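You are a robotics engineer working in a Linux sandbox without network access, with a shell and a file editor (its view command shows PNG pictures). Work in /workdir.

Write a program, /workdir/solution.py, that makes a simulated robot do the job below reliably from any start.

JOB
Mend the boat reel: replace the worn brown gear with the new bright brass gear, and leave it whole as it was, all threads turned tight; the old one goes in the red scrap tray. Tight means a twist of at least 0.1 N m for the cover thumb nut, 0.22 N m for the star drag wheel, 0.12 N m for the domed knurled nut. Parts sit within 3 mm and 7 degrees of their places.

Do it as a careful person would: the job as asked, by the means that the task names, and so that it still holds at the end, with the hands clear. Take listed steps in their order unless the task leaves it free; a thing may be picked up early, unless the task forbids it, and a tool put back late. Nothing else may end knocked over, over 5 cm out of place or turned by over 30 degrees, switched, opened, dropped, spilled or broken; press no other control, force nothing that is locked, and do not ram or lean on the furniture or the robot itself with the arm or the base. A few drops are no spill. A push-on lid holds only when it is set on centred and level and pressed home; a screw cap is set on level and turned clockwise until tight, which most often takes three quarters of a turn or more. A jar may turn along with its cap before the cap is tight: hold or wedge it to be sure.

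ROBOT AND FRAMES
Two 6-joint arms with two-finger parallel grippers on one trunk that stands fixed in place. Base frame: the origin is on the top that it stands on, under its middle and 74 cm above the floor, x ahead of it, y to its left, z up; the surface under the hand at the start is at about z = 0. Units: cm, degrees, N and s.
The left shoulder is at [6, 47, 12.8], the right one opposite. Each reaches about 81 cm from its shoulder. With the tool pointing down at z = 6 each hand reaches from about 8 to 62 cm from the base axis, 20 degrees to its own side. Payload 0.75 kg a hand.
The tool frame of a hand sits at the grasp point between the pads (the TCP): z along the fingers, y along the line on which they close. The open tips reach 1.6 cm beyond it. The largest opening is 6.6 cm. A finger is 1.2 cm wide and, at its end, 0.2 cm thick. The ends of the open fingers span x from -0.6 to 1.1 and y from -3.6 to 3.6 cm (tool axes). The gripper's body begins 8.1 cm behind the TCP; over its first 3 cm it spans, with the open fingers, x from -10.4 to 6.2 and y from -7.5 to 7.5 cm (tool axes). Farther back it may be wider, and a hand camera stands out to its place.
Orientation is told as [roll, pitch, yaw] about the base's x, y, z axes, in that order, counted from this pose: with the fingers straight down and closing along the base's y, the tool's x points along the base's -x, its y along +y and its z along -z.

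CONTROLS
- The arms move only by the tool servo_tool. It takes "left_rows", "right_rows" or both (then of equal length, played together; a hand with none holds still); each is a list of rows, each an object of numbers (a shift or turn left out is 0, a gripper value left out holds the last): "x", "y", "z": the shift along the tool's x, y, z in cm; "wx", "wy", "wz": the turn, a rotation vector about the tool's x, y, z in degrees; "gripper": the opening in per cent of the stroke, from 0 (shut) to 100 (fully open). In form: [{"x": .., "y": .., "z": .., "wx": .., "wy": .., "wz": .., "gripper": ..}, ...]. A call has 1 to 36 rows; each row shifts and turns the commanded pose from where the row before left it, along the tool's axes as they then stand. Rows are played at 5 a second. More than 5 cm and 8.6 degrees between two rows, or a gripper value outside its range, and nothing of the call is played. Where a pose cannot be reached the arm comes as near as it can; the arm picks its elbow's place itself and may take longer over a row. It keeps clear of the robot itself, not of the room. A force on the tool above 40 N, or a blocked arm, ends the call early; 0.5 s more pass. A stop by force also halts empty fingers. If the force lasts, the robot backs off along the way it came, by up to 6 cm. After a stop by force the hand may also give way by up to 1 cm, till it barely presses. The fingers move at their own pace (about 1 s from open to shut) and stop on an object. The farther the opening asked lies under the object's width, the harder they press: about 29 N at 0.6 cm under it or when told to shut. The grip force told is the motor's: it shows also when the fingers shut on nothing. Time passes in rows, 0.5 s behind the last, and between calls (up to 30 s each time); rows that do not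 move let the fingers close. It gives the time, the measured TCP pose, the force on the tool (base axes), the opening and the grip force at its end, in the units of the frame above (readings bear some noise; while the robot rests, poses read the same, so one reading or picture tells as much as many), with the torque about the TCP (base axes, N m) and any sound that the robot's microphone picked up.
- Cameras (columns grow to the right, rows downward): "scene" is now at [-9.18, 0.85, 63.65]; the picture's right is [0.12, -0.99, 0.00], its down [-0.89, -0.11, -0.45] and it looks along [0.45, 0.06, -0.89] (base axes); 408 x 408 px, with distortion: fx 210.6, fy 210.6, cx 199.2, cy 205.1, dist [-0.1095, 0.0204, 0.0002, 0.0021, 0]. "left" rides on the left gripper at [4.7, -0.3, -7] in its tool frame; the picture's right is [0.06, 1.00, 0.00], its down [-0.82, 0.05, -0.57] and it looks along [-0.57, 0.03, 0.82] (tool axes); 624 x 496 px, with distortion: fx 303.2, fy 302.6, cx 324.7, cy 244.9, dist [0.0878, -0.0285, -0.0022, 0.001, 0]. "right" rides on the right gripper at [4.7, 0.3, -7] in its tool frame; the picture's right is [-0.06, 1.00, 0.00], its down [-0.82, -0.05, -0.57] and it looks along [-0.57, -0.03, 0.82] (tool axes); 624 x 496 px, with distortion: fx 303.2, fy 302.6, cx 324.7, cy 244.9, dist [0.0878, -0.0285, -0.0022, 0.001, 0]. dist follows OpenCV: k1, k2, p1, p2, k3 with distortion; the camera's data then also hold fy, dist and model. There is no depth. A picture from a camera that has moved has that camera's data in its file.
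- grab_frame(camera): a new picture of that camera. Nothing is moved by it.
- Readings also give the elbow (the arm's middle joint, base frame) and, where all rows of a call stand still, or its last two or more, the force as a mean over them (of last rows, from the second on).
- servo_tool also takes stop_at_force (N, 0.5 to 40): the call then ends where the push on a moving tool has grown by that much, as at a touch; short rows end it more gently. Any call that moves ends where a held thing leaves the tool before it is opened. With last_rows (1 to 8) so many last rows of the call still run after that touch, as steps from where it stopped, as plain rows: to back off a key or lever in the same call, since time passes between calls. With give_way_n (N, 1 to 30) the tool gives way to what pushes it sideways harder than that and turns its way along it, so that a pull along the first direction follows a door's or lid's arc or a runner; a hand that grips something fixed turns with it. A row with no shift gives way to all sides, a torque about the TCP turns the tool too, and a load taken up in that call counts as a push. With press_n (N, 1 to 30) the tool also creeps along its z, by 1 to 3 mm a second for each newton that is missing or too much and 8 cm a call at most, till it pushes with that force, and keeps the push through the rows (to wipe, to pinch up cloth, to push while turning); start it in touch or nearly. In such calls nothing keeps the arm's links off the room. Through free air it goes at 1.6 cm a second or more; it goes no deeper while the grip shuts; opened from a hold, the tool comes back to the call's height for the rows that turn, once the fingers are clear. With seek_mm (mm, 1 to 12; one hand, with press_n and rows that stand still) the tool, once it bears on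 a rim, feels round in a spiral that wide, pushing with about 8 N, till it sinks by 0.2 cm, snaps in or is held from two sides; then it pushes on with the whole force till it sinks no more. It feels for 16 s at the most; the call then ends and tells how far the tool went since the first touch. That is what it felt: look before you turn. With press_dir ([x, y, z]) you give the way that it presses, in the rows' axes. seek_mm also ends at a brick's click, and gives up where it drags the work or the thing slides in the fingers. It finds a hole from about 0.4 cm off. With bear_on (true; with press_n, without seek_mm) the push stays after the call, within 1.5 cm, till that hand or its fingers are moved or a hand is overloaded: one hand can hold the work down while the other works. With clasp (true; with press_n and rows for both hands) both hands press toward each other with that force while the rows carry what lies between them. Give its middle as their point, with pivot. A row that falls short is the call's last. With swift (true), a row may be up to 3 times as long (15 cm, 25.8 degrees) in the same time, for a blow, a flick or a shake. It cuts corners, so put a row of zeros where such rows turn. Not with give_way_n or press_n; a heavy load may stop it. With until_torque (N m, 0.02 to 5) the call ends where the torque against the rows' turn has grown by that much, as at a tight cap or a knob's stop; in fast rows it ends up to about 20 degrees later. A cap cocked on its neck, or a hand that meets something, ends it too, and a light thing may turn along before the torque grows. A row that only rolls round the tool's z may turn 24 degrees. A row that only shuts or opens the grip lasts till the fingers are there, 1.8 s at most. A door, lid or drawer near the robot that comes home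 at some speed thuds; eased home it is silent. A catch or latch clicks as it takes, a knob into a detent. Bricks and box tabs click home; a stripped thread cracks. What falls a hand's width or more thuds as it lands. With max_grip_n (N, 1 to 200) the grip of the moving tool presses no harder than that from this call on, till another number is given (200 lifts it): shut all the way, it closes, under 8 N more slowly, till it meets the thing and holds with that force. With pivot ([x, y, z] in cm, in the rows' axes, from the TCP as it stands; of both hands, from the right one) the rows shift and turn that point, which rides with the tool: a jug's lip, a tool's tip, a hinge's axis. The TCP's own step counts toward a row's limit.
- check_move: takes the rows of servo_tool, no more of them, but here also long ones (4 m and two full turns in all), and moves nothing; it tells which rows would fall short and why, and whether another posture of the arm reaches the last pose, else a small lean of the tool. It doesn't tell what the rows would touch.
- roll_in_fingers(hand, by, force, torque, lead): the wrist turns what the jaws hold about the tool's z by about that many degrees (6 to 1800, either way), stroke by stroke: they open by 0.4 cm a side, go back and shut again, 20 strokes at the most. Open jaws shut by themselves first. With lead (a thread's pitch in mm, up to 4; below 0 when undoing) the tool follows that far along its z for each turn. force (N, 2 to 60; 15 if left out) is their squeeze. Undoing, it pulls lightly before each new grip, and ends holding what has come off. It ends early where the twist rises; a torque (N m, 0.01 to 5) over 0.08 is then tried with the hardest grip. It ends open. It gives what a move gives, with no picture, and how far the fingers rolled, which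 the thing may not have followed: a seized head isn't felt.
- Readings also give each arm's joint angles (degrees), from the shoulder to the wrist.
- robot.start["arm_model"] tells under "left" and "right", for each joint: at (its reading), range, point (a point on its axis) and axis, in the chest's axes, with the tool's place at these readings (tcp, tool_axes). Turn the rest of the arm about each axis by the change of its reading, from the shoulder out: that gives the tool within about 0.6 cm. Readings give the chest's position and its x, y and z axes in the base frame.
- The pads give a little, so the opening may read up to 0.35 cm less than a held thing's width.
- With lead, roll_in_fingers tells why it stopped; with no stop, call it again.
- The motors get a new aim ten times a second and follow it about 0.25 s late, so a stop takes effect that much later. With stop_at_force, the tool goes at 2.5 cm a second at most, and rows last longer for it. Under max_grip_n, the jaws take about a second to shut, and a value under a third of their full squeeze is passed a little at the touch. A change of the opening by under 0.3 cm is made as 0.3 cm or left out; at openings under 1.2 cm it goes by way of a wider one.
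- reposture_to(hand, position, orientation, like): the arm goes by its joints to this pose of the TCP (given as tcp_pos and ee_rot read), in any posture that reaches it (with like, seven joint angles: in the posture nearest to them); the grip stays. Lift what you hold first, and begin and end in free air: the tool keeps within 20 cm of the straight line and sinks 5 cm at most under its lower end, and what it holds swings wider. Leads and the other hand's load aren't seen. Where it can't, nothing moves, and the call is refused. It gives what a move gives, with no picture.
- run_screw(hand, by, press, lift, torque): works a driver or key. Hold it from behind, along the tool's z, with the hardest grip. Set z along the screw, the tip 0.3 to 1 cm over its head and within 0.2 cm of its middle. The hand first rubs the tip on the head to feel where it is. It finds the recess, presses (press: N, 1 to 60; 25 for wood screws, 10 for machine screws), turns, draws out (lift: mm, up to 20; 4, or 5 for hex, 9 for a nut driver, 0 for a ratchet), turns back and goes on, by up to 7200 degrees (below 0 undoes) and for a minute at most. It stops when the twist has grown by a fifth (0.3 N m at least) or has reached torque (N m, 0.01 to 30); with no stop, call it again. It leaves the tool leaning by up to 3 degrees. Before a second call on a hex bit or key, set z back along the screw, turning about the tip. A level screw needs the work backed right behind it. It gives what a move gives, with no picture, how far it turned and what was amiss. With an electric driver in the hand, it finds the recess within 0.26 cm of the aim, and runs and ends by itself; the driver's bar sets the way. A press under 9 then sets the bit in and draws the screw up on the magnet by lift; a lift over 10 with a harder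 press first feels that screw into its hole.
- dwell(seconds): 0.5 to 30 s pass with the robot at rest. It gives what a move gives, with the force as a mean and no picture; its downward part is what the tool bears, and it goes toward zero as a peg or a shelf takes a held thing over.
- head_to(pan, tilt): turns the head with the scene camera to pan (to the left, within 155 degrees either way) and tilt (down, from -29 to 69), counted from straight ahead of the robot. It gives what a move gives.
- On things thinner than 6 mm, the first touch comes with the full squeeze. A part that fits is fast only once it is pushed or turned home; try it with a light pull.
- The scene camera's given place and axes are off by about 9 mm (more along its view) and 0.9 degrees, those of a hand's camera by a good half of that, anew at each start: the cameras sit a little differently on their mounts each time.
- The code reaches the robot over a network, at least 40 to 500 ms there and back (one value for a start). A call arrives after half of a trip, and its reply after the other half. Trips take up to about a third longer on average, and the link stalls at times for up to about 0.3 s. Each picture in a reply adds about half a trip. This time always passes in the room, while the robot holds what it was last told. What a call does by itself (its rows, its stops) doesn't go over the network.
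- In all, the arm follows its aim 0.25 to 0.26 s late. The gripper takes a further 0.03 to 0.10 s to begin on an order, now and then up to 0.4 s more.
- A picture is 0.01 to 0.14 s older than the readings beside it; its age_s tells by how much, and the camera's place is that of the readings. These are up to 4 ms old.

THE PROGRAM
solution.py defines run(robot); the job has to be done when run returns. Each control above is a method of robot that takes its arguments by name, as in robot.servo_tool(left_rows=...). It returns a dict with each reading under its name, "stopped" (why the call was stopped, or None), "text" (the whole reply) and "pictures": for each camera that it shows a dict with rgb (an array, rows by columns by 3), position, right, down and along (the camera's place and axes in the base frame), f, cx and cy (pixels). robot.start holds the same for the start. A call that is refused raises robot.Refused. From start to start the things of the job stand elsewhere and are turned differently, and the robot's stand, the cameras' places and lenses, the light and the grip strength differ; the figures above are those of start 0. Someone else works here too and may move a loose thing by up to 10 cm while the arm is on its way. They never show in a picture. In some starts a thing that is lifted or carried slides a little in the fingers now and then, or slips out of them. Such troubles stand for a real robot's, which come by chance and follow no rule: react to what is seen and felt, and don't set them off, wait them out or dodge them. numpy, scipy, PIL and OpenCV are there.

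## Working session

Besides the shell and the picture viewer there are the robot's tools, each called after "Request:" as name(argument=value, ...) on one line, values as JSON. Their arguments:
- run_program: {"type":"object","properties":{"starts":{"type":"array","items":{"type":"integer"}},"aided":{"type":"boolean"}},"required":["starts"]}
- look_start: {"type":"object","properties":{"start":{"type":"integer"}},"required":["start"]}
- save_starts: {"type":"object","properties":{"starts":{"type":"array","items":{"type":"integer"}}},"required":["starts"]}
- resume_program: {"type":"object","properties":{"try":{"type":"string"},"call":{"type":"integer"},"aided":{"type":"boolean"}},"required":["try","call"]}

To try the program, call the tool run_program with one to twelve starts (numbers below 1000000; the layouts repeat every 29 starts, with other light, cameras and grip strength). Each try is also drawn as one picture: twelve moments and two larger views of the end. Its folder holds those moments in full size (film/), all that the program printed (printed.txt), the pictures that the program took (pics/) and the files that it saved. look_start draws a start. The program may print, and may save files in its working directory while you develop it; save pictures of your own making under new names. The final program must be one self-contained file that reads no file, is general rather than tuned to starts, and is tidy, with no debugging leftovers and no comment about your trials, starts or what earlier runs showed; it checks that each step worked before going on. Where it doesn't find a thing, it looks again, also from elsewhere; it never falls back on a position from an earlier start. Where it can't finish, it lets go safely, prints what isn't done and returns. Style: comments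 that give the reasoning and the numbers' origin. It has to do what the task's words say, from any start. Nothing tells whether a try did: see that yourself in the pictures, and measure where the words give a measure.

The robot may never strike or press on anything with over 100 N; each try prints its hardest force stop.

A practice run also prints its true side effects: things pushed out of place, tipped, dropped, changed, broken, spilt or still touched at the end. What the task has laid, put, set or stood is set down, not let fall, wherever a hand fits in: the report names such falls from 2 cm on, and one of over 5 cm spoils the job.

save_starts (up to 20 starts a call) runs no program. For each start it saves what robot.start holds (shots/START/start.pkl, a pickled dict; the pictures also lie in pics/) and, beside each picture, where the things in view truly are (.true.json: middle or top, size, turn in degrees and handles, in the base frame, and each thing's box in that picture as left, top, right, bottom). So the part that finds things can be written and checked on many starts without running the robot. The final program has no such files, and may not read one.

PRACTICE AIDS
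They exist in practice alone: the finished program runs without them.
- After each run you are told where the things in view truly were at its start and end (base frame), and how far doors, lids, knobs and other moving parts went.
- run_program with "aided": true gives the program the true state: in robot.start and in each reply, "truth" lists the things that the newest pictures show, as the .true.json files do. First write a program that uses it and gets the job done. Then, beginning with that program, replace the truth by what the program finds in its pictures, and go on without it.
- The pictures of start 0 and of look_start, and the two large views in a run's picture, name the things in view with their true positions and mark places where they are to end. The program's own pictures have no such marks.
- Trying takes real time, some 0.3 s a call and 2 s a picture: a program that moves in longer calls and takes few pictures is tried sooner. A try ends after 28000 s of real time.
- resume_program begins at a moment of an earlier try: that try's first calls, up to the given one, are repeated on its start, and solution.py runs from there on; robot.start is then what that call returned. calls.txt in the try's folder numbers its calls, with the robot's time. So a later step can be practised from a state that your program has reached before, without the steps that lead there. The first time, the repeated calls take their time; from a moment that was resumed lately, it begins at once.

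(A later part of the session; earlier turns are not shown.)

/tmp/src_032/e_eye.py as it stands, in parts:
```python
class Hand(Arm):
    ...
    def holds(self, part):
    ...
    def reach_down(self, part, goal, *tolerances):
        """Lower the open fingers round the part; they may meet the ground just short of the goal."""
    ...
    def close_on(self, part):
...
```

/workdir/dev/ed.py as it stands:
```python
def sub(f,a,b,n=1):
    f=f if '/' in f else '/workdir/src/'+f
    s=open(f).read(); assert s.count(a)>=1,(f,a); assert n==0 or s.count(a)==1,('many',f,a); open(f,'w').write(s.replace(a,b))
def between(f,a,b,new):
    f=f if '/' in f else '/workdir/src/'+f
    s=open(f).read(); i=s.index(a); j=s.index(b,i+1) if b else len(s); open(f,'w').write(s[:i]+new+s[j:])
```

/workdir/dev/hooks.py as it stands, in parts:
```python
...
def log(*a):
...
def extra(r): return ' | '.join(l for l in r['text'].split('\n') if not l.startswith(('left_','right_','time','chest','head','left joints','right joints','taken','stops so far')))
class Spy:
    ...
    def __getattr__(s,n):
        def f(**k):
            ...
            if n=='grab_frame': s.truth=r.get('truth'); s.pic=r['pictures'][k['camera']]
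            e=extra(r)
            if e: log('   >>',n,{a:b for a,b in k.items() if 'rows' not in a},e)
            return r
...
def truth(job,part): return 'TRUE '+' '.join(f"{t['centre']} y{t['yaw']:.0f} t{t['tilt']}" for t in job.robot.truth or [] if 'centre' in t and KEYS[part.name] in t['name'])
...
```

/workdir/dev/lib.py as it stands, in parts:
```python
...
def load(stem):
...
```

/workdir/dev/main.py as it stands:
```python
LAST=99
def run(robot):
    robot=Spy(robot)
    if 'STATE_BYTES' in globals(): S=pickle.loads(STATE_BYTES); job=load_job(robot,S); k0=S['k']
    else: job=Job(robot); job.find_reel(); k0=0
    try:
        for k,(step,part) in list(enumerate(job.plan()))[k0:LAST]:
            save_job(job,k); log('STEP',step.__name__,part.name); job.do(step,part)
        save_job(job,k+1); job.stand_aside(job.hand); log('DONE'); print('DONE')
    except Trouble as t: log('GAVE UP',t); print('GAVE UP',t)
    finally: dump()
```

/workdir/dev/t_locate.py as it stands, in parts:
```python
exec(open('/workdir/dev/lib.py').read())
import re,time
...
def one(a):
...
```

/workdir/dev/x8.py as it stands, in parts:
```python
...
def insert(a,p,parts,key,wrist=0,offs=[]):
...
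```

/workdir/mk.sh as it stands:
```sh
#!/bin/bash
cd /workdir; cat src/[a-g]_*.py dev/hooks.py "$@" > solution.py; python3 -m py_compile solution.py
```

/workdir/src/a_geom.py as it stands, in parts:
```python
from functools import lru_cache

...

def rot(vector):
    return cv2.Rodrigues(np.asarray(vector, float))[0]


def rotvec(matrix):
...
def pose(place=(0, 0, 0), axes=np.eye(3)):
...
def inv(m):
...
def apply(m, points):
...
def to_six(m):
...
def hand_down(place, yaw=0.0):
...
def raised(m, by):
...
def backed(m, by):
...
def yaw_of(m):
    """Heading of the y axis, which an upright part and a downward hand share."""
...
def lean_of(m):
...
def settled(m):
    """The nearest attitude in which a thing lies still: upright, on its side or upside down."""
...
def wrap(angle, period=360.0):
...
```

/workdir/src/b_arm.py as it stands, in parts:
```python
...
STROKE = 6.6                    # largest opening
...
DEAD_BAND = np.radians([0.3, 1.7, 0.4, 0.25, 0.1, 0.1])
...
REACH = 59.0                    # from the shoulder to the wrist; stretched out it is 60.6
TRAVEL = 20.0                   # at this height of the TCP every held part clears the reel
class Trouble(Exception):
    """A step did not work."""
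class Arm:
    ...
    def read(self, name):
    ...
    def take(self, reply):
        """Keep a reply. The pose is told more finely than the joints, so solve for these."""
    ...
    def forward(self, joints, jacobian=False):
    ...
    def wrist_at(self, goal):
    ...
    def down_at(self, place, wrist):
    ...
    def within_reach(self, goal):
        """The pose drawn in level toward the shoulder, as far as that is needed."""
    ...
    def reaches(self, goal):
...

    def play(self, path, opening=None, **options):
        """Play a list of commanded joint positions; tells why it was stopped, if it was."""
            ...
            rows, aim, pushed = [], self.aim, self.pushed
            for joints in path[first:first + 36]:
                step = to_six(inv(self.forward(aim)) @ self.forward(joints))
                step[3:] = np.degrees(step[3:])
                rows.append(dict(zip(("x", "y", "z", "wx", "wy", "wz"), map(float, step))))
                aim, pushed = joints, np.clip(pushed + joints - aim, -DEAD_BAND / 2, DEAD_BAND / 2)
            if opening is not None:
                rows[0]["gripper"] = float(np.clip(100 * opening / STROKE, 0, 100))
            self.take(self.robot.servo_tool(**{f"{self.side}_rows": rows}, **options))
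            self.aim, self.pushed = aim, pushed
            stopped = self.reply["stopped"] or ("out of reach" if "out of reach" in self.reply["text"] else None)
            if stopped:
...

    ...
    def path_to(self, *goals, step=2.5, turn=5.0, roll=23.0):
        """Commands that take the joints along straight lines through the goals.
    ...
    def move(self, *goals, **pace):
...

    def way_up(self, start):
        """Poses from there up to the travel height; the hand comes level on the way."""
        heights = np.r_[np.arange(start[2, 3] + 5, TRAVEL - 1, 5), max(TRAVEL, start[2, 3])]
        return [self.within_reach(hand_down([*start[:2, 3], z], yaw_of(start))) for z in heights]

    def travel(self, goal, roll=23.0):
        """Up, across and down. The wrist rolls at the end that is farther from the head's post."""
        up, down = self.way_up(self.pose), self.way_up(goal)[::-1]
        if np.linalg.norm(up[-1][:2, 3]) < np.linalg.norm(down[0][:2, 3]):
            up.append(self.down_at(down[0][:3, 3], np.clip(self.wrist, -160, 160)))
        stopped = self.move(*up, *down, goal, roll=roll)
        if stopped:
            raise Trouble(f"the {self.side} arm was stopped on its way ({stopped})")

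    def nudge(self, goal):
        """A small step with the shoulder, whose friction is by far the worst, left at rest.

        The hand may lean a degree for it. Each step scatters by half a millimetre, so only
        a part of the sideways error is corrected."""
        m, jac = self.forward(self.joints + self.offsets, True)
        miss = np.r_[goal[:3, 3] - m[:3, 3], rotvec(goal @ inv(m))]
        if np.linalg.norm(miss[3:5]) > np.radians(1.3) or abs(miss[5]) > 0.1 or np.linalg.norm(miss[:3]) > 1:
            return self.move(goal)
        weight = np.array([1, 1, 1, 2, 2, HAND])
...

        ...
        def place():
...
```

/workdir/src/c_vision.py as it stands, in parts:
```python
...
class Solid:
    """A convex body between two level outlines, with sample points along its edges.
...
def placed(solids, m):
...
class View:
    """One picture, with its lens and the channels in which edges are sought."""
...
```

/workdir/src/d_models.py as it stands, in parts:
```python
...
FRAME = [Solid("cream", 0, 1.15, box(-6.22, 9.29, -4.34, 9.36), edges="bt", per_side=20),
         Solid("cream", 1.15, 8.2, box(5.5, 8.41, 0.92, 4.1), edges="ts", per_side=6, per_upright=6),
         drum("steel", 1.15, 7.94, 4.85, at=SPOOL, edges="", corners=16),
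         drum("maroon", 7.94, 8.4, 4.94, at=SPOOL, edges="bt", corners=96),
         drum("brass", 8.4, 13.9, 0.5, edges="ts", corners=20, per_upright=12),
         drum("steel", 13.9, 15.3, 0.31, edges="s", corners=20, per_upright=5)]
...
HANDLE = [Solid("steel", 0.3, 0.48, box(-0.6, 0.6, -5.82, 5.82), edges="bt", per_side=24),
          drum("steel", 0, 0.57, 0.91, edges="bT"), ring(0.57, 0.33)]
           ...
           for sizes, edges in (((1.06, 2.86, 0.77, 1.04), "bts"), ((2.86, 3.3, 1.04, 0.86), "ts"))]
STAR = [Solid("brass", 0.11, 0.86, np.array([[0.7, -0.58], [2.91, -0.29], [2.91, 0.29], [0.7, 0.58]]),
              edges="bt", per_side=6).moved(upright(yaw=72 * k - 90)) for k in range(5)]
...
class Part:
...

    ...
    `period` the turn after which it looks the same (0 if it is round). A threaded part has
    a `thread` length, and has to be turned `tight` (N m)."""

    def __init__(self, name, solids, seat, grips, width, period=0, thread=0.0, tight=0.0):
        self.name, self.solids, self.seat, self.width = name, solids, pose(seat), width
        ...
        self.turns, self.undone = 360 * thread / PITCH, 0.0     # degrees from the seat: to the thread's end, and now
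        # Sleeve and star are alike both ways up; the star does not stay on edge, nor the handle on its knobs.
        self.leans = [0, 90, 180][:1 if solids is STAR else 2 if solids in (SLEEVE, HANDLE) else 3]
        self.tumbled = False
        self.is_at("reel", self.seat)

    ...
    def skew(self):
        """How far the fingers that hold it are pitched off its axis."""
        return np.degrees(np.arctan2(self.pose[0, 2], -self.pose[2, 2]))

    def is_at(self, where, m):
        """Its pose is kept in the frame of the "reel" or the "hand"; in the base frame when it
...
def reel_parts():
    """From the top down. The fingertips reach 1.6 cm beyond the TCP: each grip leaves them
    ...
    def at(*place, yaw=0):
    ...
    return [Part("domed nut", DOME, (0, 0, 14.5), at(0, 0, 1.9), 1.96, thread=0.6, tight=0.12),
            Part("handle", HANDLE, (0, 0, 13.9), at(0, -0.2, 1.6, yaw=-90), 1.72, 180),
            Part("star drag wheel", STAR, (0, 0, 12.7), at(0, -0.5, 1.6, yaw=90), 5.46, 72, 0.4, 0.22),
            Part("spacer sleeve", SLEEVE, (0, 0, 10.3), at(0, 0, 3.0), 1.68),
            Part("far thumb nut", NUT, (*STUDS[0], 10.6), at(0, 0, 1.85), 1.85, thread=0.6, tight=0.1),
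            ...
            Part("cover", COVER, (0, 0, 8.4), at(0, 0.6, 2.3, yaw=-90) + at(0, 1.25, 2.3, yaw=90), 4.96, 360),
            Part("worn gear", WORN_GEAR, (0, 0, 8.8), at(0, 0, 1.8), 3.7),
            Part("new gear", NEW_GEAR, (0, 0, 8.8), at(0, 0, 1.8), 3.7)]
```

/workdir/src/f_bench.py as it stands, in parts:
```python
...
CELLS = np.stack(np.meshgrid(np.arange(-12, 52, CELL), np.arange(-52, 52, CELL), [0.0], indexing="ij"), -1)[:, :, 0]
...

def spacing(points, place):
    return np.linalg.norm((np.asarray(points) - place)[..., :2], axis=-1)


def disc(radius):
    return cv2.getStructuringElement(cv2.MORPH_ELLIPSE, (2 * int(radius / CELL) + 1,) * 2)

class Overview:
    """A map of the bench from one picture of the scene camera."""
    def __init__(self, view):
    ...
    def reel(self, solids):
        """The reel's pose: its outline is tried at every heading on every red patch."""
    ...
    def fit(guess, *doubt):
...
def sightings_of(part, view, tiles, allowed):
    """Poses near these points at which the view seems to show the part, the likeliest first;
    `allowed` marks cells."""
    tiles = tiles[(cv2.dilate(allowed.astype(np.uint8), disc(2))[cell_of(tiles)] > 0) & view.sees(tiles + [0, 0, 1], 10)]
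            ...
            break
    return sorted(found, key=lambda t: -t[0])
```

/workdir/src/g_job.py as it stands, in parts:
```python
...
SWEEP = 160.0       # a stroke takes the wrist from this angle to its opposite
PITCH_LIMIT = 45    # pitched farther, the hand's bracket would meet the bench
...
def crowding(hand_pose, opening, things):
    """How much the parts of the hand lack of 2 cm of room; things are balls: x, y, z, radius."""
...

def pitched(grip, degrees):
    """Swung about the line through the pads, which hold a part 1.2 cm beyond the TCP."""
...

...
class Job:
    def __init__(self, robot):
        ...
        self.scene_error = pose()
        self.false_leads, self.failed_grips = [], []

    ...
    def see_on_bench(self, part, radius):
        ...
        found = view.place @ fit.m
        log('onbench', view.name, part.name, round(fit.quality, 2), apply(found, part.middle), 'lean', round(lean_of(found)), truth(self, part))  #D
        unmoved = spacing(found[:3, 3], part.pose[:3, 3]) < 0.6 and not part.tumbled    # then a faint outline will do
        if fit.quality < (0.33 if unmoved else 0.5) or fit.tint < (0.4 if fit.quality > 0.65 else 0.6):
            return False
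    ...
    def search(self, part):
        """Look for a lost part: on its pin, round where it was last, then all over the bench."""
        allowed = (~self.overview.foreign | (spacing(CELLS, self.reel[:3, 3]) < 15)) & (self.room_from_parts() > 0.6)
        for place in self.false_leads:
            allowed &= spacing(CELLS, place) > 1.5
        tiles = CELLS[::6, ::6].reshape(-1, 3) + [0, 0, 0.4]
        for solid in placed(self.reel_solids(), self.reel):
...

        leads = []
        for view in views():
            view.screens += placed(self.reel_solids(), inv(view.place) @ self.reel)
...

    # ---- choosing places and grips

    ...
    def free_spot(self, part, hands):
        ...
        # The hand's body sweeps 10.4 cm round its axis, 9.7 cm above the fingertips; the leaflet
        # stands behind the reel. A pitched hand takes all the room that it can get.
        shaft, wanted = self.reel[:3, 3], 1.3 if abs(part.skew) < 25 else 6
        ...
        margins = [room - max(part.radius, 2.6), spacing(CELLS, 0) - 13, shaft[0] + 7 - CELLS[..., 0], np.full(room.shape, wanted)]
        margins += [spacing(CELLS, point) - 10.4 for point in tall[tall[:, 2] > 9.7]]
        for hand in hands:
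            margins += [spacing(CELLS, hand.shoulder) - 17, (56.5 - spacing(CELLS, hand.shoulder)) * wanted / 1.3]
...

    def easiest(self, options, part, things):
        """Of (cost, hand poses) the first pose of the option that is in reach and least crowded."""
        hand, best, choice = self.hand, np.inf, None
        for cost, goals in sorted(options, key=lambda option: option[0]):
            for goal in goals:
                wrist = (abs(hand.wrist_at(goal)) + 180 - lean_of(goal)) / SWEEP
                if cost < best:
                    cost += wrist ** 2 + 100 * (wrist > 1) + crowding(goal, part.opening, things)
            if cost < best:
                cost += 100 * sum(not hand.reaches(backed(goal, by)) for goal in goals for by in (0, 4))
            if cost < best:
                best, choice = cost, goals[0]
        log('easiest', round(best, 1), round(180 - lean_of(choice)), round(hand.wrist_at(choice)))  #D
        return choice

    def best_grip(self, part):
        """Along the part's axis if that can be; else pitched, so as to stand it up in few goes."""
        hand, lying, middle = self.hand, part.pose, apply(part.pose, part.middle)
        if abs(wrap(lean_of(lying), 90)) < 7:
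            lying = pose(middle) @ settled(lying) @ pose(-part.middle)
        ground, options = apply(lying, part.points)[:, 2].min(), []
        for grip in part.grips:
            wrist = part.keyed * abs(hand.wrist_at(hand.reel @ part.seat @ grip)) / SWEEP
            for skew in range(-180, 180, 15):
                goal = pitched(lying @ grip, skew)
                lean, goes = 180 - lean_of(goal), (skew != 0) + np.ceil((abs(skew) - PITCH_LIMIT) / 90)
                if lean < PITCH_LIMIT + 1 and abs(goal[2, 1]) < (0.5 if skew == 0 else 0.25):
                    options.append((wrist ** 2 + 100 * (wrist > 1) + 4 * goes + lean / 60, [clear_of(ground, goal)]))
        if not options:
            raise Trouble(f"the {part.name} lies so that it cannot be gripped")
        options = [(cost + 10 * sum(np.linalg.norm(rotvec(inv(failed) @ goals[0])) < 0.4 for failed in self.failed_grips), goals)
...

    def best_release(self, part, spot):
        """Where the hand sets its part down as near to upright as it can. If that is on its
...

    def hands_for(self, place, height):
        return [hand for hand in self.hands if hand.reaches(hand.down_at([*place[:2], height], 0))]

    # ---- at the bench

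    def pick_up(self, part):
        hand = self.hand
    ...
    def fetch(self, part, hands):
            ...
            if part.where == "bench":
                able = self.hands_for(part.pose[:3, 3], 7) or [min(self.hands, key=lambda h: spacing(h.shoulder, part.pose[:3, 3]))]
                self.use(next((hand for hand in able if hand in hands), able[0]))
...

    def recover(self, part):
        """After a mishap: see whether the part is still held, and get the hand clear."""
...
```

Request:
run_program(starts=[28], aided=true)

```text
start 28: the program ran to its end; ended at 2 s after 30 calls; force stops 0; side effects: none; picture: runs/038_start28/film.png
truly, at the start (base frame, cm): bright brass gear middle [36.0, -3.1, 0.8], turned -42.0 degrees; gear case cover middle [22.0, 1.0, 9.9], turned -90.0 degrees; twin knob handle middle [22.0, -0.3, 15.6], turned -90.0 degrees; cover thumb nut middle [24.1, 3.8, 11.3], turned -90.0 degrees; cover thumb nut middle [19.9, 3.8, 11.3], turned -90.0 degrees; star drag wheel middle [22.0, -0.5, 13.2], turned -90.0 degrees; domed knurled nut middle [22.0, -0.3, 15.3], turned -90.0 degrees; red scrap tray top [21.3, 18.0, 0.4], turned -90.0 degrees; yellow parts board middle [26.2, -21.0, 0.9], turned -90.0 degrees; red scrap tray middle [21.3, 18.0, 1.1], turned -90.0 degrees; leaflet middle [56.1, -8.4, 13.3], turned -88.0 degrees; surf reel spool middle [30.8, 38.8, 3.0], turned -90.0 degrees; clutch hood middle [20.3, 38.5, 1.7], turned -90.0 degrees
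truly, at the end (base frame, cm): bright brass gear middle [36.0, -3.1, 0.8], turned -42.0 degrees; gear case cover middle [22.0, 1.0, 9.9], turned -90.0 degrees; twin knob handle middle [22.0, -0.3, 15.6], turned -90.0 degrees; cover thumb nut middle [24.1, 3.8, 11.3], turned -90.0 degrees; cover thumb nut middle [19.9, 3.8, 11.3], turned -90.0 degrees; star drag wheel middle [22.0, -0.5, 13.2], turned -90.0 degrees; domed knurled nut middle [22.0, -0.3, 15.3], turned -90.0 degrees; red scrap tray top [21.3, 18.0, 0.4], turned -90.0 degrees; yellow parts board middle [26.2, -21.0, 0.9], turned -90.0 degrees; red scrap tray middle [21.3, 18.0, 1.1], turned -90.0 degrees; leaflet middle [56.1, -8.4, 13.3], turned -88.0 degrees; surf reel spool middle [30.8, 38.8, 3.0], turned -90.0 degrees; clutch hood middle [20.3, 38.5, 1.7], turned -90.0 degrees
. 160.] every row is in reach 
post y7 w0 6 0.2s True wr-sh 40 wr-post 7 [ 98.  20. 105.   0.  55.  -0.] left hand would fall short: row 5, 6 (row 5: the arm would meet the robot's body; short by 4.6 cm and 0.0 degrees; no clear postur 
post y7 w160 7 0.2s True wr-sh 40 wr-post 7 [ 99.  20. 105.   0.  55. 160.] left hand would fall short: row 6, 7 (row 6: the arm would meet the robot's body; short by 4.0 cm and 0.0 degrees; no clear postur 
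post y9 w0 5 0.1s True wr-sh 38 wr-post 9 [ 99.  17. 110.   0.  54.  -0.] left hand would fall short: row 4, 5 (row 4: the arm would meet the robot's body; short by 6.9 cm and 0.0 degrees; no clear postur 
post y9 w160 6 0.1s True wr-sh 38 wr-post 9 [ 99.  17. 110.   0.  54. 160.] every row is in reach 
sh d20 w0 s45 5 0.1s True wr-sh 35 wr-post 29 [ 60.  20. 120.  -0.  85.  -0.] every row is in reach 
sh d20 w0 s-45 5 0.1s False wr-sh 5 wr-post 43 [ 60. -31. 180.  -0. -14.   0.] left hand would fall short: row 5 (row 5: the arm would meet the robot's body; short by 4.2 cm and 9.0 degrees; no clear posture r 
sh d20 w90 s45 7 0.1s True wr-sh 25 wr-post 47 [ 23.   8. 142.  38.  67.  26.] every row is in reach 
sh d20 w120 s45 9 0.2s True wr-sh 18 wr-post 49 [ 14.  -1. 156.  55.  56.  29.] left hand would fall short: row 9 (row 9: the arm would meet the robot's body; short by 2.8 cm and 15.0 degrees; no clear posture  
sh d20 w120 s-45 7 0.1s True wr-sh 30 wr-post 19 [ 85.  14. 131. -25.  76. 160.] every row is in reach 
sh d26 w0 s45 5 0.1s True wr-sh 41 wr-post 29 [ 60.  28. 106.  -0.  91.  -0.] every row is in reach 
sh d26 w0 s-45 5 0.1s False wr-sh 11 wr-post 39 [ 60. -13. 169.  -0. -22.  -0.] every row is in reach 
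sh d26 w90 s45 6 0.1s True wr-sh 30 wr-post 45 [ 30.  14. 132.  42.  68.  32.] every row is in reach 
sh d26 w120 s45 9 0.1s True wr-sh 23 wr-post 46 [ 25.   5. 147.  61.  54.  36.] every row is in reach 
sh d26 w120 s-45 7 0.1s True wr-sh 36 wr-post 16 [ 81.  21. 118. -27.  80. 155.] every row is in reach 
sh d32 w0 s45 5 0.2s True wr-sh 47 wr-post 30 [60. 37. 89. -0. 99. -0.] every row is in reach 
sh d32 w0 s-45 5 0.1s False wr-sh 17 wr-post 35 [ 60.  -3. 158.  -0. -20.  -0.] every row is in reach 
sh d32 w90 s45 6 0.1s True wr-sh 35 wr-post 44 [ 35.  21. 120.  43.  70.  38.] every row is in reach 
sh d32 w120 s45 8 0.1s True wr-sh 28 wr-post 44 [ 32.  11. 136.  63.  52.  43.] every row is in reach 
sh d32 w120 s-45 6 0.1s True wr-sh 42 wr-post 16 [ 78.  29. 104. -28.  84. 151.] every row is in reach
```

```bash
cd /workdir && cat > /tmp/e7.py <<'EOF'
import sys; sys.path.insert(0,'/workdir/dev')
from ed import *
between('b_arm.py','    def play(self, path','            if opening is not None:','''    def can_take(self, goal):
        """Also asks the robot, which knows where its own body is."""
        if not (self.reaches(goal) and self.reaches(backed(goal, 4))):
            return False
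        rows = self.rows_for(self.path_to(*self.way_to(goal), step=20, turn=45, roll=60))
        return "fall short" not in self.robot.check_move(**{f"{self.side}_rows": rows})["text"]

    def rows_for(self, path):
        poses = [self.forward(joints) for joints in [self.aim, *path]]
        steps = [to_six(inv(a) @ b) for a, b in zip(poses, poses[1:])]
        return [dict(zip(("x", "y", "z", "wx", "wy", "wz"), map(float, [*step[:3], *np.degrees(step[3:])]))) for step in steps]

    def play(self, path, opening=None, **options):
        """Play a list of commanded joint positions; tells why it was stopped, if it was."""
        for first in range(0, len(path), 36):
            rows = self.rows_for(path[first:first + 36])
''')
sub('b_arm.py','''            self.aim, self.pushed = aim, pushed
''','''            for joints in path[first:first + 36]:
                self.aim, self.pushed = joints, np.clip(self.pushed + joints - self.aim, -DEAD_BAND / 2, DEAD_BAND / 2)
''')
between('b_arm.py','    def way_up(self','    def nudge(self','''    def way_up(self, start):
        """Poses from there up to the travel height; the hand comes level on the last stretch."""
        poses = [raised(start, by) for by in np.arange(5, TRAVEL - 4 - start[2, 3], 5)]
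        return [self.within_reach(m) for m in poses + [hand_down([*start[:2, 3], max(TRAVEL, start[2, 3])], yaw_of(start))]]

    def way_to(self, goal):
        """Up, round the head's post and down. The wrist rolls at the end that is farther from the post."""
        up, down = self.way_up(self.pose), self.way_up(goal)[::-1]
        line = np.linspace(up[-1][:3, 3], down[0][:3, 3], 9)
        room = spacing(line, 0)
        wrist = np.clip(self.wrist_at(up[-1] if room[0] < room[-1] else down[0]), -160, 160)
        if room.min() < min(14, room[0], room[-1]) - 0.5:
            up.append(self.down_at(line[room.argmin()] * [15 / room.min(), 15 / room.min(), 1], wrist))
        if room[0] < room[-1]:
            up.append(self.down_at(line[-1], wrist))
        return [self.within_reach(m) for m in [*up, *down, goal]]

    def travel(self, goal, roll=23.0):
        stopped = self.move(*self.way_to(goal), roll=roll)
        if stopped:
            raise Trouble(f"the {self.side} arm was stopped on its way ({stopped})")

''')
sub('f_bench.py','''def spacing(points, place):
    return np.linalg.norm((np.asarray(points) - place)[..., :2], axis=-1)


''','')
sub('a_geom.py','''def rot(vector):''','''def spacing(points, place):
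    """Level distance."""
    return np.linalg.norm((np.asarray(points) - place)[..., :2], axis=-1)


def rot(vector):''')
# parts
sub('d_models.py','''    def __init__(self, name, solids, seat, grips, width, period=0, thread=0.0, tight=0.0):''','''    def __init__(self, name, solids, seat, grips, width, period=0, thread=0.0, tight=0.0, leans=(0, 90, 180), reversible=False):''')
between('d_models.py','        # Sleeve and star are alike','        self.is_at("reel"','''        self.leans, self.flip, self.tumbled = leans, 180 if reversible else 360, False
''')
sub('d_models.py','''a `thread` length, and has to be turned `tight` (N m)."""''','''a `thread` length, and has to be turned `tight` (N m). After a fall it may lie at one of its
    `leans`; a `reversible` part is as good upside down."""''')
sub('d_models.py','return np.degrees(np.arctan2(self.pose[0, 2], -self.pose[2, 2]))','return wrap(np.degrees(np.arctan2(self.pose[0, 2], -self.pose[2, 2])), self.flip)')
sub('d_models.py','at(0, -0.2, 1.6, yaw=-90), 1.72, 180)','at(0, -0.2, 1.6, yaw=-90), 1.72, 180, leans=(0, 90))')
sub('d_models.py','5.46, 72, 0.4, 0.22)','5.46, 72, 0.4, 0.22, (0,), True)')
sub('d_models.py','at(0, 0, 3.0), 1.68)','at(0, 0, 3.0), 1.68, leans=(0, 90), reversible=True)')
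sub('d_models.py','WORN_GEAR, (0, 0, 8.8), at(0, 0, 1.8), 3.7)','WORN_GEAR, (0, 0, 8.8), at(0, 0, 1.8), 3.7, reversible=True)')
sub('d_models.py','''STAR = [Solid(''','''KNOB_GRIPS = [hand_down((0, y, 3.9), yaw) for y in (5.13, -5.13) for yaw in (0, 180)]     # to stand it up
STAR = [Solid(''')
# job
sub('g_job.py','self.false_leads, self.failed_grips = [], []','self.leads_taken, self.failed_grips = [], []',0)
between('g_job.py','        allowed = (~self.overview.foreign','        tiles = CELLS[::6','''        allowed = (~self.overview.foreign | (spacing(CELLS, self.reel[:3, 3]) < 15)) & (self.room_from_parts() > 0.6)
        allowed &= (spacing(CELLS, 0) > 6) & np.any([spacing(CELLS, hand.shoulder) < REACH + 2 for hand in self.hands], 0)
''')
between('g_job.py','        leads = []\n','    # ---- choosing places','''        def promise(lead):      # the near ones are likelier, those that came to nothing less so
            middle = apply(lead[1], part.middle)
            away = 0 if part.pose is None else max(spacing(middle, part.pose[:3, 3]) - 10, 0)
            return lead[0] - 0.005 * away - 0.12 * sum(spacing(middle, taken) < 2 for taken in self.leads_taken)

        leads = []
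        for view in views():
            view.screens += placed(self.reel_solids(), inv(view.place) @ self.reel)
            leads = sorted(leads + sightings_of(part, view, tiles, allowed), key=promise)[-1:]
            log('search', part.name, getattr(view, 'name', 'scene'), [(round(float(s), 2), m[:3, 3], round(lean_of(m))) for s, m in leads], truth(self, part))  #D
            if leads and promise(leads[0]) > 0.62:
                break
        if part.where == "lost" and leads:
            part.is_at("bench", leads[0][1])
            self.leads_taken.append(apply(part.pose, part.middle))
        if part.where == "lost":
            raise Trouble(f"the {part.name} is nowhere to be seen")

''')
sub('g_job.py','''        margins += [spacing(CELLS, point) - 10.4 for point in tall[tall[:, 2] > 9.7]]
''','''        margins += [CELLS[..., 0] + 3] + [spacing(CELLS, point) - 10.4 for point in tall[tall[:, 2] > 9.7]]
''')
sub('g_job.py','''stands behind the reel. A pitched hand takes all the room that it can get.''','''stands behind the reel, and the bench ends behind the post. A pitched hand needs more room.''')
between('g_job.py','    def easiest(self','    def best_release','''    def easiest(self, options, part, things):
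        """Of (cost, hand poses): the first pose of the least crowded option that the arm can take.
        A cost of 70 means that some part of the hand would be 2 cm deep in something."""
        def total(cost, goals):
            wrists = [abs(self.hand.wrist_at(goal)) + 180 - lean_of(goal) for goal in goals]
            return cost + sum(map(strain, wrists)) + sum(crowding(goal, part.opening, things) for goal in goals)

        for cost, goals in sorted(((total(*option), option[1]) for option in options), key=lambda option: option[0]):
            if cost < 70 and all(map(self.hand.can_take, goals)):
                log('easiest', round(cost, 1), round(180 - lean_of(goals[0])), round(self.hand.wrist_at(goals[0])))  #D
                return goals[0]
        raise Trouble(f"there is no room for the hand at the {part.name}")

    def best_grip(self, part):
        """Along the part's axis if that can be; else pitched, so as to stand it up in few goes."""
        hand, lying, middle = self.hand, part.pose, apply(part.pose, part.middle)
        if abs(wrap(lean_of(lying), 90)) < 7:
            lying = pose(middle) @ settled(lying) @ pose(-part.middle)
        ground, options = apply(lying, part.points)[:, 2].min(), []
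        for grip in KNOB_GRIPS if part.solids is HANDLE and lean_of(lying) > 45 else part.grips:
            at_reel = part.keyed * strain(hand.wrist_at(hand.reel @ part.seat @ grip))
            for swing in range(-180, 180, 15):
                goal, skew = clear_of(ground, pitched(lying @ grip, swing)), wrap(swing, part.flip)
                lean, goes = 180 - lean_of(goal), (skew != 0) + np.ceil((abs(skew) - PITCH_LIMIT) / 90)
                if lean < PITCH_LIMIT + 1 and abs(goal[2, 1]) < (0.5 if skew == 0 else 0.25):
                    failures = sum(np.linalg.norm(rotvec(inv(failed) @ goal)) < 0.4 for failed in self.failed_grips)
                    options.append((at_reel + 4 * goes + lean / 60 + 8 * failures, [goal]))
        return self.easiest(options, part, self.obstacles(part, middle))

''')
sub('g_job.py','''def pitched(grip, degrees):''','''def strain(wrist):
    return (wrist / SWEEP) ** 2 + 15 * (abs(wrist) > SWEEP)


def pitched(grip, degrees):''')
between('g_job.py','    def pick_up(self','        self.leads_taken, self.failed_grips = [], []\n        log','''    def confirm(self, part, radius):
        if not self.see_on_bench(part, radius):
            part.is_at("lost", part.pose)
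            raise Trouble(f"the {part.name} is not where it was")

    def look_down_on(self, part):
        """From as low as there is room for the level hand, and with a hand's width in view."""
        hand, middle = self.hand, apply(part.pose, part.middle)
        options = [(height / 2 + abs(wrist) / 60, [hand.within_reach(hand.down_at(middle + [0, 0, height], wrist))])
                   for height in (8, 12, 16, 20) for wrist in range(-120, 121, 30)]
        hand.grip(STROKE)
        hand.travel(self.easiest(options, part, self.obstacles(part, middle)))
        self.confirm(part, 3)

    def pick_up(self, part):
        hand = self.hand
        self.look_down_on(part)
        goal = self.best_grip(part)
        for _ in range(3):
            if abs(hand.wrist_at(goal) - hand.wrist_at(hand.pose)) > 30 or lean_of(inv(hand.pose) @ goal) > 30:
                hand.travel(backed(goal, 3.6))
            else:
                hand.move(backed(goal, 3.6))
            self.confirm(part, 1.5)
            goal, before = self.best_grip(part), goal
            if np.abs(to_six(inv(before) @ goal)).max() < 0.4:
                break
        self.failed_grips.append(goal)
        hand.grip(part.opening)
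        hand.move(backed(goal, 3), backed(goal, 1.8))
        hand.reach_down(part, goal, 0.12, 0.2)
        hand.close_on(part)
        part.is_at("hand", pose((0, -apply(inv(hand.pose), goal[:3, 3])[1], 0)) @ inv(hand.pose) @ part.pose)   # the jaws centre it
''')
between('g_job.py','    def recover(self',None,'''    def inspect_tray(self, part):
        """Somebody may have moved the worn gear in the meantime."""
        if part.where == "bench":
            self.use(self.hands_for(part.pose[:3, 3], 7)[0])
            self.look_down_on(part)
        if part.where != "bench" or spacing(apply(part.pose, part.middle), self.tray) > 4.5:
            self.scrap(part)

    def recover(self, part):
        """After a mishap: see whether the part is still held, and get the hand clear."""
        hand = self.hand
        if part.where == "hand" and not hand.holds(part):
            part.is_at("lost", hand.pose @ part.pose)
        part.tumbled |= part.where == "lost"
        if part.where == "bench" and self.leads_taken:
            part.is_at("lost", part.pose)
        if part.where != "hand" and hand.width > 0.5:
            hand.grip(max(hand.width, part.opening))
        hand.move(backed(hand.pose, 1.5), backed(hand.pose, 3), *hand.way_up(backed(hand.pose, 3)), step=1)

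    def do(self, step, part, tries=10):
        for left in range(tries)[::-1]:
            try:
                if part.where == "lost":
                    self.search(part)
                return step(part)
            except (Trouble, self.robot.Refused) as trouble:
                log('TROUBLE', trouble)  #D
                self.recover(part)
                if not left:
                    raise

    def plan(self):
        return ([(self.remove, part) for part in self.stack] + [(self.scrap, self.worn), (self.mount, self.new)]
                + [(self.mount, part) for part in self.stack[::-1]] + [(self.inspect_tray, self.worn)])

    def leave(self):
        """Set down whatever is still held, and get both hands clear."""
        for part in self.parts:
            if part.where == "hand":
                self.do(lambda held: self.lay_aside(held, [self.hand]) if held.where == "hand" else None, part, 3)
        for hand in self.hands:
            self.stand_aside(hand)
''')
between('g_job.py','    def hands_for(self','    # ---- at the bench','''    def hands_for(self, place, height):
        """Those that reach the place, or else the nearer one."""
        return ([hand for hand in self.hands if hand.reaches(hand.down_at([*place[:2], height], 0))]
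                or [min(self.hands, key=lambda hand: spacing(hand.shoulder, place))])

''')
sub('g_job.py',"self.hands_for(part.pose[:3, 3], 7) or [min(self.hands, key=lambda h: spacing(h.shoulder, part.pose[:3, 3]))]","self.hands_for(part.pose[:3, 3], 7)")
sub('g_job.py','''        if fit.quality < (0.33 if unmoved else 0.5) or fit.tint < (0.4 if fit.quality > 0.65 else 0.6):''','''        if fit.evidence < (0.2 if unmoved else 0.4):''')
sub('g_job.py',"log('onbench', view.name, part.name, round(fit.quality, 2),","log('onbench', view.name, part.name, round(fit.evidence, 2),")
sub('f_bench.py','''    return sorted(found, key=lambda t: -t[0])''','''    return found''')
sub('f_bench.py','''Poses near these points at which the view seems to show the part, the likeliest first;
    `allowed` marks cells."""''','''Scores and poses, near these points, at which the view seems to show the part; `allowed` marks cells."""''')
sub('/workdir/dev/hooks.py',"            e=extra(r)\n","            e=extra(r)[:90] if n=='check_move' and 'short' in r['text'] else '' if n=='check_move' else extra(r)\n")
EOF
python3 /tmp/e7.py; export OMP_NUM_THREADS=1 OPENBLAS_NUM_THREADS=1; python3 dev/t_locate.py '032_start2' | grep real; ls dev; grep -n "def " dev/t_shots.py 2>/dev/null
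```

```text
032_start2 p0451 spacer sl real q0.25 t1.00 e0.28 d0.0 L0/0
032_start2 p0902 near thum real q0.41 t0.79 e0.34 d0.0 L0/0
ba.py
ba0.py
base0.py
base1.py
crop.py
e1.py
e2.py
e3.py
e4.py
e5.py
e6.py
ed.py
edge0.py
embed.py
fing.py
g1.py
g2.py
g3.py
hooks.py
inhand.py
kin0.py
lg.py
lib.py
m1.py
m2.py
main.py
main_short.py
mont.py
plot.py
poses.pkl
r1.py
r2.py
r3.py
reel0.py
s1.py
s2.py
s3.py
s4.py
sum.py
t_check.py
t_drop.py
t_locate.py
t_pad.py
t_right.py
t_search.py
t_shape.py
tr.py
vis0.py
x0.py
x1.py
x2.py
x3.py
x4.py
x5.py
x6.py
x7.py
x8.py
x9.py
```

```bash
cd /workdir && cat > src/h_run.py <<'EOF'


def run(robot):
    job = Job(robot)
    steps = job.plan()
    try:
        job.find_reel()
        while steps:
            job.do(*steps[0])
            steps.pop(0)
    except (Trouble, robot.Refused) as trouble:
        print(f"Stopped, because {trouble}.")
        print("Not done:", ", ".join(f"{step.__name__} the {part.name}" for step, part in steps))
    job.leave()
EOF
cat > /tmp/e8.py <<'EOF'
import sys; sys.path.insert(0,'/workdir/dev')
from ed import *
between('g_job.py','    def leave(self',None,'''    def leave(self):
        """Set down whatever is still held, and get both hands clear."""
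        for part in self.parts * 3:
            if part.where == "hand" and self.hand.holds(part):
                with suppress(Trouble, self.robot.Refused):
                    self.lay_aside(part, [self.hand])
        for hand in self.hands * 2:
            with suppress(Trouble, self.robot.Refused):
                self.stand_aside(hand)
''')
sub('g_job.py','inspect_tray','inspect',0)
sub('a_geom.py','from functools','from contextlib import suppress\nfrom functools')
sub('/workdir/dev/main.py','job.stand_aside(job.hand)','job.leave()')
sub('/workdir/dev/lib.py','[a-z]_*','[a-g]_*')
EOF
python3 /tmp/e8.py; cat > dev/t_shots.py <<'EOF'
exec(open('/workdir/dev/lib.py').read())
import json
from multiprocessing import Pool
cv2.setNumThreads(1)
def one(s):
    S=pickle.load(open(f'shots/{s}/start.pkl','rb')); v=View(S['pictures']['scene']); o=Overview(v); P=reel_parts(); new=P[-1]
    T=json.load(open(glob.glob(f'shots/{s}/**/*scene*.true.json',recursive=True)[0])); T=T if isinstance(T,list) else T['things']
    g=lambda k:next((np.array(t['centre']) for t in T if k in t['name'] and 'centre' in t),np.full(3,99.))
    sol=FRAME+[x for p in P[:-1] for x in placed(p.solids,p.pose)]; r=o.reel(sol)
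    if r is None: return f'{s}: no reel'
    allowed=(~o.foreign|(spacing(CELLS,r[:3,3])<15))&(spacing(CELLS,0)>6); v.screens=placed(sol,inv(v.place)@r)
    F=sorted(sightings_of(new,v,CELLS[::6,::6].reshape(-1,3)+[0,0,.4],allowed),key=lambda t:-t[0]); ok=[f[0] for f in F if spacing(f[1][:3,3],g('bright'))<3.5]; bad=[f[0] for f in F if spacing(f[1][:3,3],g('bright'))>=3.5]
    return f"{s}: reel {spacing(r[:3,3],g('domed')):.1f} y{yaw_of(r):.0f} gear {max(ok,default=0):.2f}/{max(bad,default=0):.2f}{'' if g('bright')[0]<99 else ' hidden'}"
print(' | '.join(Pool(2).map(one,range(31))))
EOF
export OMP_NUM_THREADS=1 OPENBLAS_NUM_THREADS=1; time python3 dev/t_shots.py
```

```text
0: reel 1.8 y1 gear 0.72/0.36 | 1: reel 0.4 y0 gear 0.70/0.49 | 2: reel 0.5 y1 gear 0.71/0.51 | 3: reel 0.4 y-0 gear 0.65/0.44 | 4: reel 2.0 y-0 gear 0.63/0.45 | 5: reel 1.0 y0 gear 0.71/0.46 | 6: reel 0.7 y1 gear 0.69/0.40 | 7: reel 0.5 y-0 gear 0.67/0.38 | 8: reel 1.1 y-1 gear 0.68/0.41 | 9: reel 2.0 y-0 gear 0.67/0.40 | 10: reel 1.0 y0 gear 0.69/0.35 | 11: reel 1.0 y0 gear 0.71/0.56 | 12: reel 1.7 y0 gear 0.68/0.48 | 13: reel 1.4 y0 gear 0.69/0.43 | 14: reel 2.7 y1 gear 0.57/0.47 | 15: reel 2.1 y-1 gear 0.58/0.45 | 16: reel 1.2 y0 gear 0.65/0.41 | 17: reel 1.4 y0 gear 0.62/0.47 | 18: reel 0.8 y0 gear 0.68/0.43 | 19: reel 0.9 y-1 gear 0.68/0.37 | 20: reel 2.4 y-0 gear 0.64/0.42 | 21: reel 0.9 y-0 gear 0.63/0.44 | 22: reel 0.7 y-0 gear 0.66/0.38 | 23: reel 1.5 y0 gear 0.67/0.38 | 24: reel 0.5 y-0 gear 0.67/0.46 | 25: reel 1.6 y-0 gear 0.64/0.43 | 26: reel 1.3 y-0 gear 0.60/0.44 | 27: reel 0.2 y-0 gear 0.71/0.45 | 28: reel 0.7 y-0 gear 0.68/0.38 | 29: reel 2.7 y0 gear 0.71/0.42 | 30: reel 1.0 y-0 gear 0.70/0.48
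real	2m1.671s
user	3m29.728s
sys	0m0.614s
```

```bash
cd /workdir && ./mk.sh dev/main.py
```

```text
(no output)
```

Request:
run_program(starts=[14,2,16,21], aided=true)

```text
start 14: the program ran to its end; ended at 1794 s after 1344 calls; force stops 0; side effects: none; picture: runs/039_start14/film.png
truly, at the start (base frame, cm): bright brass gear middle [33.6, -16.8, 1.2], turned -46.0 degrees; gear case cover middle [27.0, -9.0, 9.9], turned -90.0 degrees; white spacer sleeve middle [27.0, -10.3, 11.5], turned -90.0 degrees; twin knob handle middle [27.0, -10.3, 15.6], turned -90.0 degrees; cover thumb nut middle [29.1, -6.2, 11.3], turned -90.0 degrees; cover thumb nut middle [24.9, -6.2, 11.3], turned -90.0 degrees; star drag wheel middle [27.0, -10.5, 13.2], turned -90.0 degrees; domed knurled nut middle [27.0, -10.3, 15.3], turned -90.0 degrees; red scrap tray top [26.3, 8.0, 0.4], turned -90.0 degrees; surf reel rotor middle [35.6, 40.5, 3.7], turned -90.0 degrees; pinion bearing middle [24.8, 42.8, 1.6], turned -90.0 degrees; yellow parts board middle [31.2, -31.0, 0.9], turned -90.0 degrees; roller clutch middle [24.8, 36.2, 1.6], turned -90.0 degrees; white parts board middle [32.2, 35.0, 0.8], turned -90.0 degrees; surf reel spool middle [35.8, 28.8, 3.0], turned -90.0 degrees; clutch hood middle [25.3, 28.5, 1.7], turned -90.0 degrees
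truly, at the end (base frame, cm): bright brass gear middle [27.0, -10.3, 9.6], turned 91.0 degrees; gear case cover middle [27.0, -9.1, 9.9], turned -90.0 degrees; white spacer sleeve middle [27.0, -10.3, 11.5], turned -46.0 degrees; twin knob handle middle [12.7, -13.2, 1.7], turned -116.0 degrees; cover thumb nut middle [29.1, -6.2, 11.3], turned -14.0 degrees; cover thumb nut middle [24.9, -6.2, 11.3], turned -66.0 degrees; star drag wheel middle [26.8, -10.4, 13.2], turned -158.0 degrees; domed knurled nut middle [15.8, -21.9, 0.8], turned -98.0 degrees; worn brown gear middle [26.8, 7.9, 1.2], turned -44.0 degrees; red scrap tray top [27.0, 8.1, 0.4], turned -90.0 degrees; red scrap tray middle [27.0, 8.1, 1.1], turned -90.0 degrees; yellow parts board middle [31.2, -31.0, 0.9], turned -90.0 degrees; surf reel rotor middle [35.6, 40.5, 3.7], turned -90.0 degrees; pinion bearing middle [24.8, 42.8, 1.6], turned -90.0 degrees; roller clutch middle [24.8, 36.2, 1.6], turned -90.0 degrees; surf reel spool middle [35.8, 28.8, 3.0], turned -90.0 degrees
GAVE UP the fingers did not get hold of the star drag wheel

start 2: the program ran to its end; ended at 2068 s after 1240 calls; force stops 0; side effects: none; picture: runs/039_start2/film.png
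truly, at the start (base frame, cm): bright brass gear middle [13.5, -12.2, 0.8], turned -55.0 degrees; gear case cover middle [27.0, -4.0, 9.9], turned -90.0 degrees; white spacer sleeve middle [27.0, -5.3, 11.5], turned -90.0 degrees; twin knob handle middle [27.0, -5.3, 15.6], turned -90.0 degrees; cover thumb nut middle [29.1, -1.2, 11.3], turned -90.0 degrees; cover thumb nut middle [24.9, -1.2, 11.3], turned -90.0 degrees; star drag wheel middle [27.0, -5.5, 13.2], turned -90.0 degrees; domed knurled nut middle [27.0, -5.3, 15.3], turned -90.0 degrees; red scrap tray top [26.3, 13.0, 0.4], turned -90.0 degrees; surf reel rotor middle [35.6, 45.5, 3.7], turned -90.0 degrees; pinion bearing middle [24.8, 47.8, 1.6], turned -90.0 degrees; roller clutch middle [24.8, 41.2, 1.6], turned -90.0 degrees; surf reel spool middle [35.8, 33.8, 3.0], turned -90.0 degrees; yellow parts board middle [31.2, -26.0, 0.9], turned -90.0 degrees; white parts board middle [32.2, 40.0, 0.8], turned -90.0 degrees; clutch hood middle [25.3, 33.5, 1.7], turned -90.0 degrees
truly, at the end (base frame, cm): bright brass gear middle [27.0, -5.3, 9.6], turned -151.0 degrees; gear case cover middle [27.0, -4.1, 9.9], turned -90.0 degrees; white spacer sleeve middle [27.0, -5.3, 11.5], turned -86.0 degrees; twin knob handle middle [13.6, 6.6, 1.7], turned -99.0 degrees; cover thumb nut middle [29.1, -1.2, 11.3], turned -36.0 degrees; cover thumb nut middle [24.9, -1.2, 11.3], turned 100.0 degrees; star drag wheel middle [27.2, -5.4, 13.2], turned -37.0 degrees; domed knurled nut middle [13.0, -6.4, 0.8], turned -145.0 degrees; worn brown gear middle [26.7, 13.2, 1.2], turned 120.0 degrees; red scrap tray top [26.3, 13.0, 0.4], turned -90.0 degrees; red scrap tray middle [26.3, 13.0, 1.1], turned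 -90.0 degrees; leaflet middle [53.1, -4.5, 13.3], turned -91.0 degrees; yellow parts board middle [31.2, -26.0, 0.9], turned -90.0 degrees; roller clutch middle [24.8, 41.2, 1.6], turned -90.0 degrees; surf reel rotor middle [35.6, 45.5, 3.7], turned -90.0 degrees; surf reel spool middle [35.8, 33.8, 3.0], turned -90.0 degrees
GAVE UP the fingers did not get hold of the star drag wheel

start 16: the program ran to its end; ended at 2093 s after 1444 calls; force stops 0; side effects: none; picture: runs/039_start16/film.png
truly, at the start (base frame, cm): bright brass gear middle [22.3, -19.6, 1.6], turned -105.0 degrees; gear case cover middle [27.0, 6.0, 9.9], turned -90.0 degrees; twin knob handle middle [27.0, 4.7, 15.6], turned -90.0 degrees; cover thumb nut middle [29.1, 8.8, 11.3], turned -90.0 degrees; cover thumb nut middle [24.9, 8.8, 11.3], turned -90.0 degrees; star drag wheel middle [27.0, 4.5, 13.2], turned -90.0 degrees; domed knurled nut middle [27.0, 4.7, 15.3], turned -90.0 degrees; red scrap tray top [26.3, 23.0, 0.4], turned -90.0 degrees; red scrap tray middle [26.3, 23.0, 1.1], turned -90.0 degrees; leaflet middle [58.0, 6.8, 13.3], turned -97.0 degrees; surf reel spool middle [35.8, 43.8, 3.0], turned -90.0 degrees; clutch hood middle [25.3, 43.5, 1.7], turned -90.0 degrees; yellow parts board middle [26.9, -19.9, 0.9], turned -100.0 degrees
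truly, at the end (base frame, cm): gear case cover middle [27.0, 6.0, 9.9], turned -90.0 degrees; twin knob handle middle [27.0, 4.7, 15.6], turned -90.0 degrees; cover thumb nut middle [29.1, 8.8, 11.3], turned -30.0 degrees; cover thumb nut middle [24.9, 8.8, 11.3], turned -43.0 degrees; star drag wheel middle [27.1, 4.5, 13.2], turned -66.0 degrees; domed knurled nut middle [27.0, 4.7, 15.3], turned -73.0 degrees; worn brown gear middle [25.6, 22.4, 1.2], turned -64.0 degrees; red scrap tray top [26.3, 22.9, 0.4], turned -90.0 degrees; surf reel spool middle [35.8, 43.8, 3.0], turned -90.0 degrees; clutch hood middle [25.3, 43.5, 1.7], turned -90.0 degrees; roller clutch middle [24.8, 51.2, 1.6], turned -90.0 degrees; white parts board middle [32.2, 50.0, 0.8], turned -90.0 degrees; surf reel rotor middle [35.6, 55.5, 3.7], turned -90.0 degrees; red scrap tray middle [26.3, 22.9, 1.1], turned -90.0 degrees; yellow parts board middle [26.9, -19.9, 0.9], turned -100.0 degrees
DONE

start 21: the program ran to its end; ended at 1618 s after 1250 calls; force stops 1, the hardest at 40 N; side effects: none; picture: runs/039_start21/film.png
truly, at the start (base frame, cm): bright brass gear middle [33.6, -14.4, 1.2], turned -25.0 degrees; gear case cover middle [27.0, -4.0, 9.9], turned -90.0 degrees; white spacer sleeve middle [27.0, -5.3, 11.5], turned -90.0 degrees; twin knob handle middle [27.0, -5.3, 15.6], turned -90.0 degrees; cover thumb nut middle [29.1, -1.2, 11.3], turned -90.0 degrees; cover thumb nut middle [24.9, -1.2, 11.3], turned -90.0 degrees; star drag wheel middle [27.0, -5.5, 13.2], turned -90.0 degrees; domed knurled nut middle [27.0, -5.3, 15.3], turned -90.0 degrees; red scrap tray top [26.3, 13.0, 0.4], turned -90.0 degrees; red scrap tray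 middle [26.3, 13.0, 1.1], turned -90.0 degrees; yellow parts board middle [33.7, -29.2, 0.9], turned -107.0 degrees; clutch hood middle [25.3, 33.5, 1.7], turned -90.0 degrees; surf reel spool middle [35.8, 33.8, 3.0], turned -90.0 degrees; leaflet middle [60.7, -8.5, 13.3], turned -89.0 degrees; roller clutch middle [24.8, 41.2, 1.6], turned -90.0 degrees; white parts board middle [32.2, 40.0, 0.8], turned -90.0 degrees
truly, at the end (base frame, cm): gear case cover middle [27.0, -4.1, 9.9], turned -90.0 degrees; white spacer sleeve middle [27.0, -5.3, 11.5], turned -84.0 degrees; twin knob handle middle [13.8, -10.2, 1.7], turned -102.0 degrees; cover thumb nut middle [29.1, -1.2, 11.3], turned -22.0 degrees; cover thumb nut middle [24.9, -1.2, 11.3], turned 21.0 degrees; star drag wheel middle [27.1, -5.1, 13.4], turned 68.0 degrees; domed knurled nut middle [20.3, -21.2, 0.8], turned -167.0 degrees; worn brown gear middle [26.4, 12.8, 1.2], turned 22.0 degrees; red scrap tray top [26.3, 13.0, 0.4], turned -90.0 degrees; red scrap tray middle [26.3, 13.0, 1.1], turned -90.0 degrees; surf reel spool middle [35.8, 33.8, 3.0], turned -90.0 degrees; surf reel rotor middle [35.6, 45.5, 3.7], turned -90.0 degrees; yellow parts board middle [33.7, -29.2, 0.9], turned -107.0 degrees; roller clutch middle [24.8, 41.2, 1.6], turned -90.0 degrees; clutch hood middle [25.3, 33.5, 1.7], turned -90.0 degrees; pinion bearing middle [24.8, 47.8, 1.6], turned -90.0 degrees
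GAVE UP the fingers did not get hold of the star drag wheel
```

```bash
cd /workdir && python3 dev/sum.py 039
```

```text
== 039_start2 right [1240] GAVE UP the fingers did not get hold of the star drag wheel
   [151] TROUBLE the fingers did not get hold of the star drag wheel
   [1212] stopped in row 10 (right hand): the held thing left the tool
   [1214] TROUBLE the fingers did not get hold of the star drag wheel
== 039_start14 right [1344] GAVE UP the fingers did not get hold of the star drag wheel
   [161] TROUBLE the fingers did not get hold of the star drag wheel
== 039_start16 left [1444] DONE
   [154] TROUBLE the fingers did not get hold of the star drag wheel
   [192] stopped in row 9 (left hand): the held thing left the tool
   [211] TROUBLE the fingers did not get hold of the star drag wheel
   [1166] stopped in row 3 (left hand): the held thing left the tool
   [1167] TROUBLE the fingers did not get hold of the star drag wheel
   [1217] stopped in row 10 (left hand): the held thing left the tool
   [1229] TROUBLE the fingers did not get hold of the star drag wheel
== 039_start21 right [1250] GAVE UP the fingers did not get hold of the star drag wheel
   [148] TROUBLE the fingers did not get hold of the star drag wheel
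   [1041] stopped in row 1 (right hand): the force on the tool passed its limit at 40 N (the readings are from after the stop)
   [1042] TROUBLE the fingers did not get hold of the star drag wheel
```

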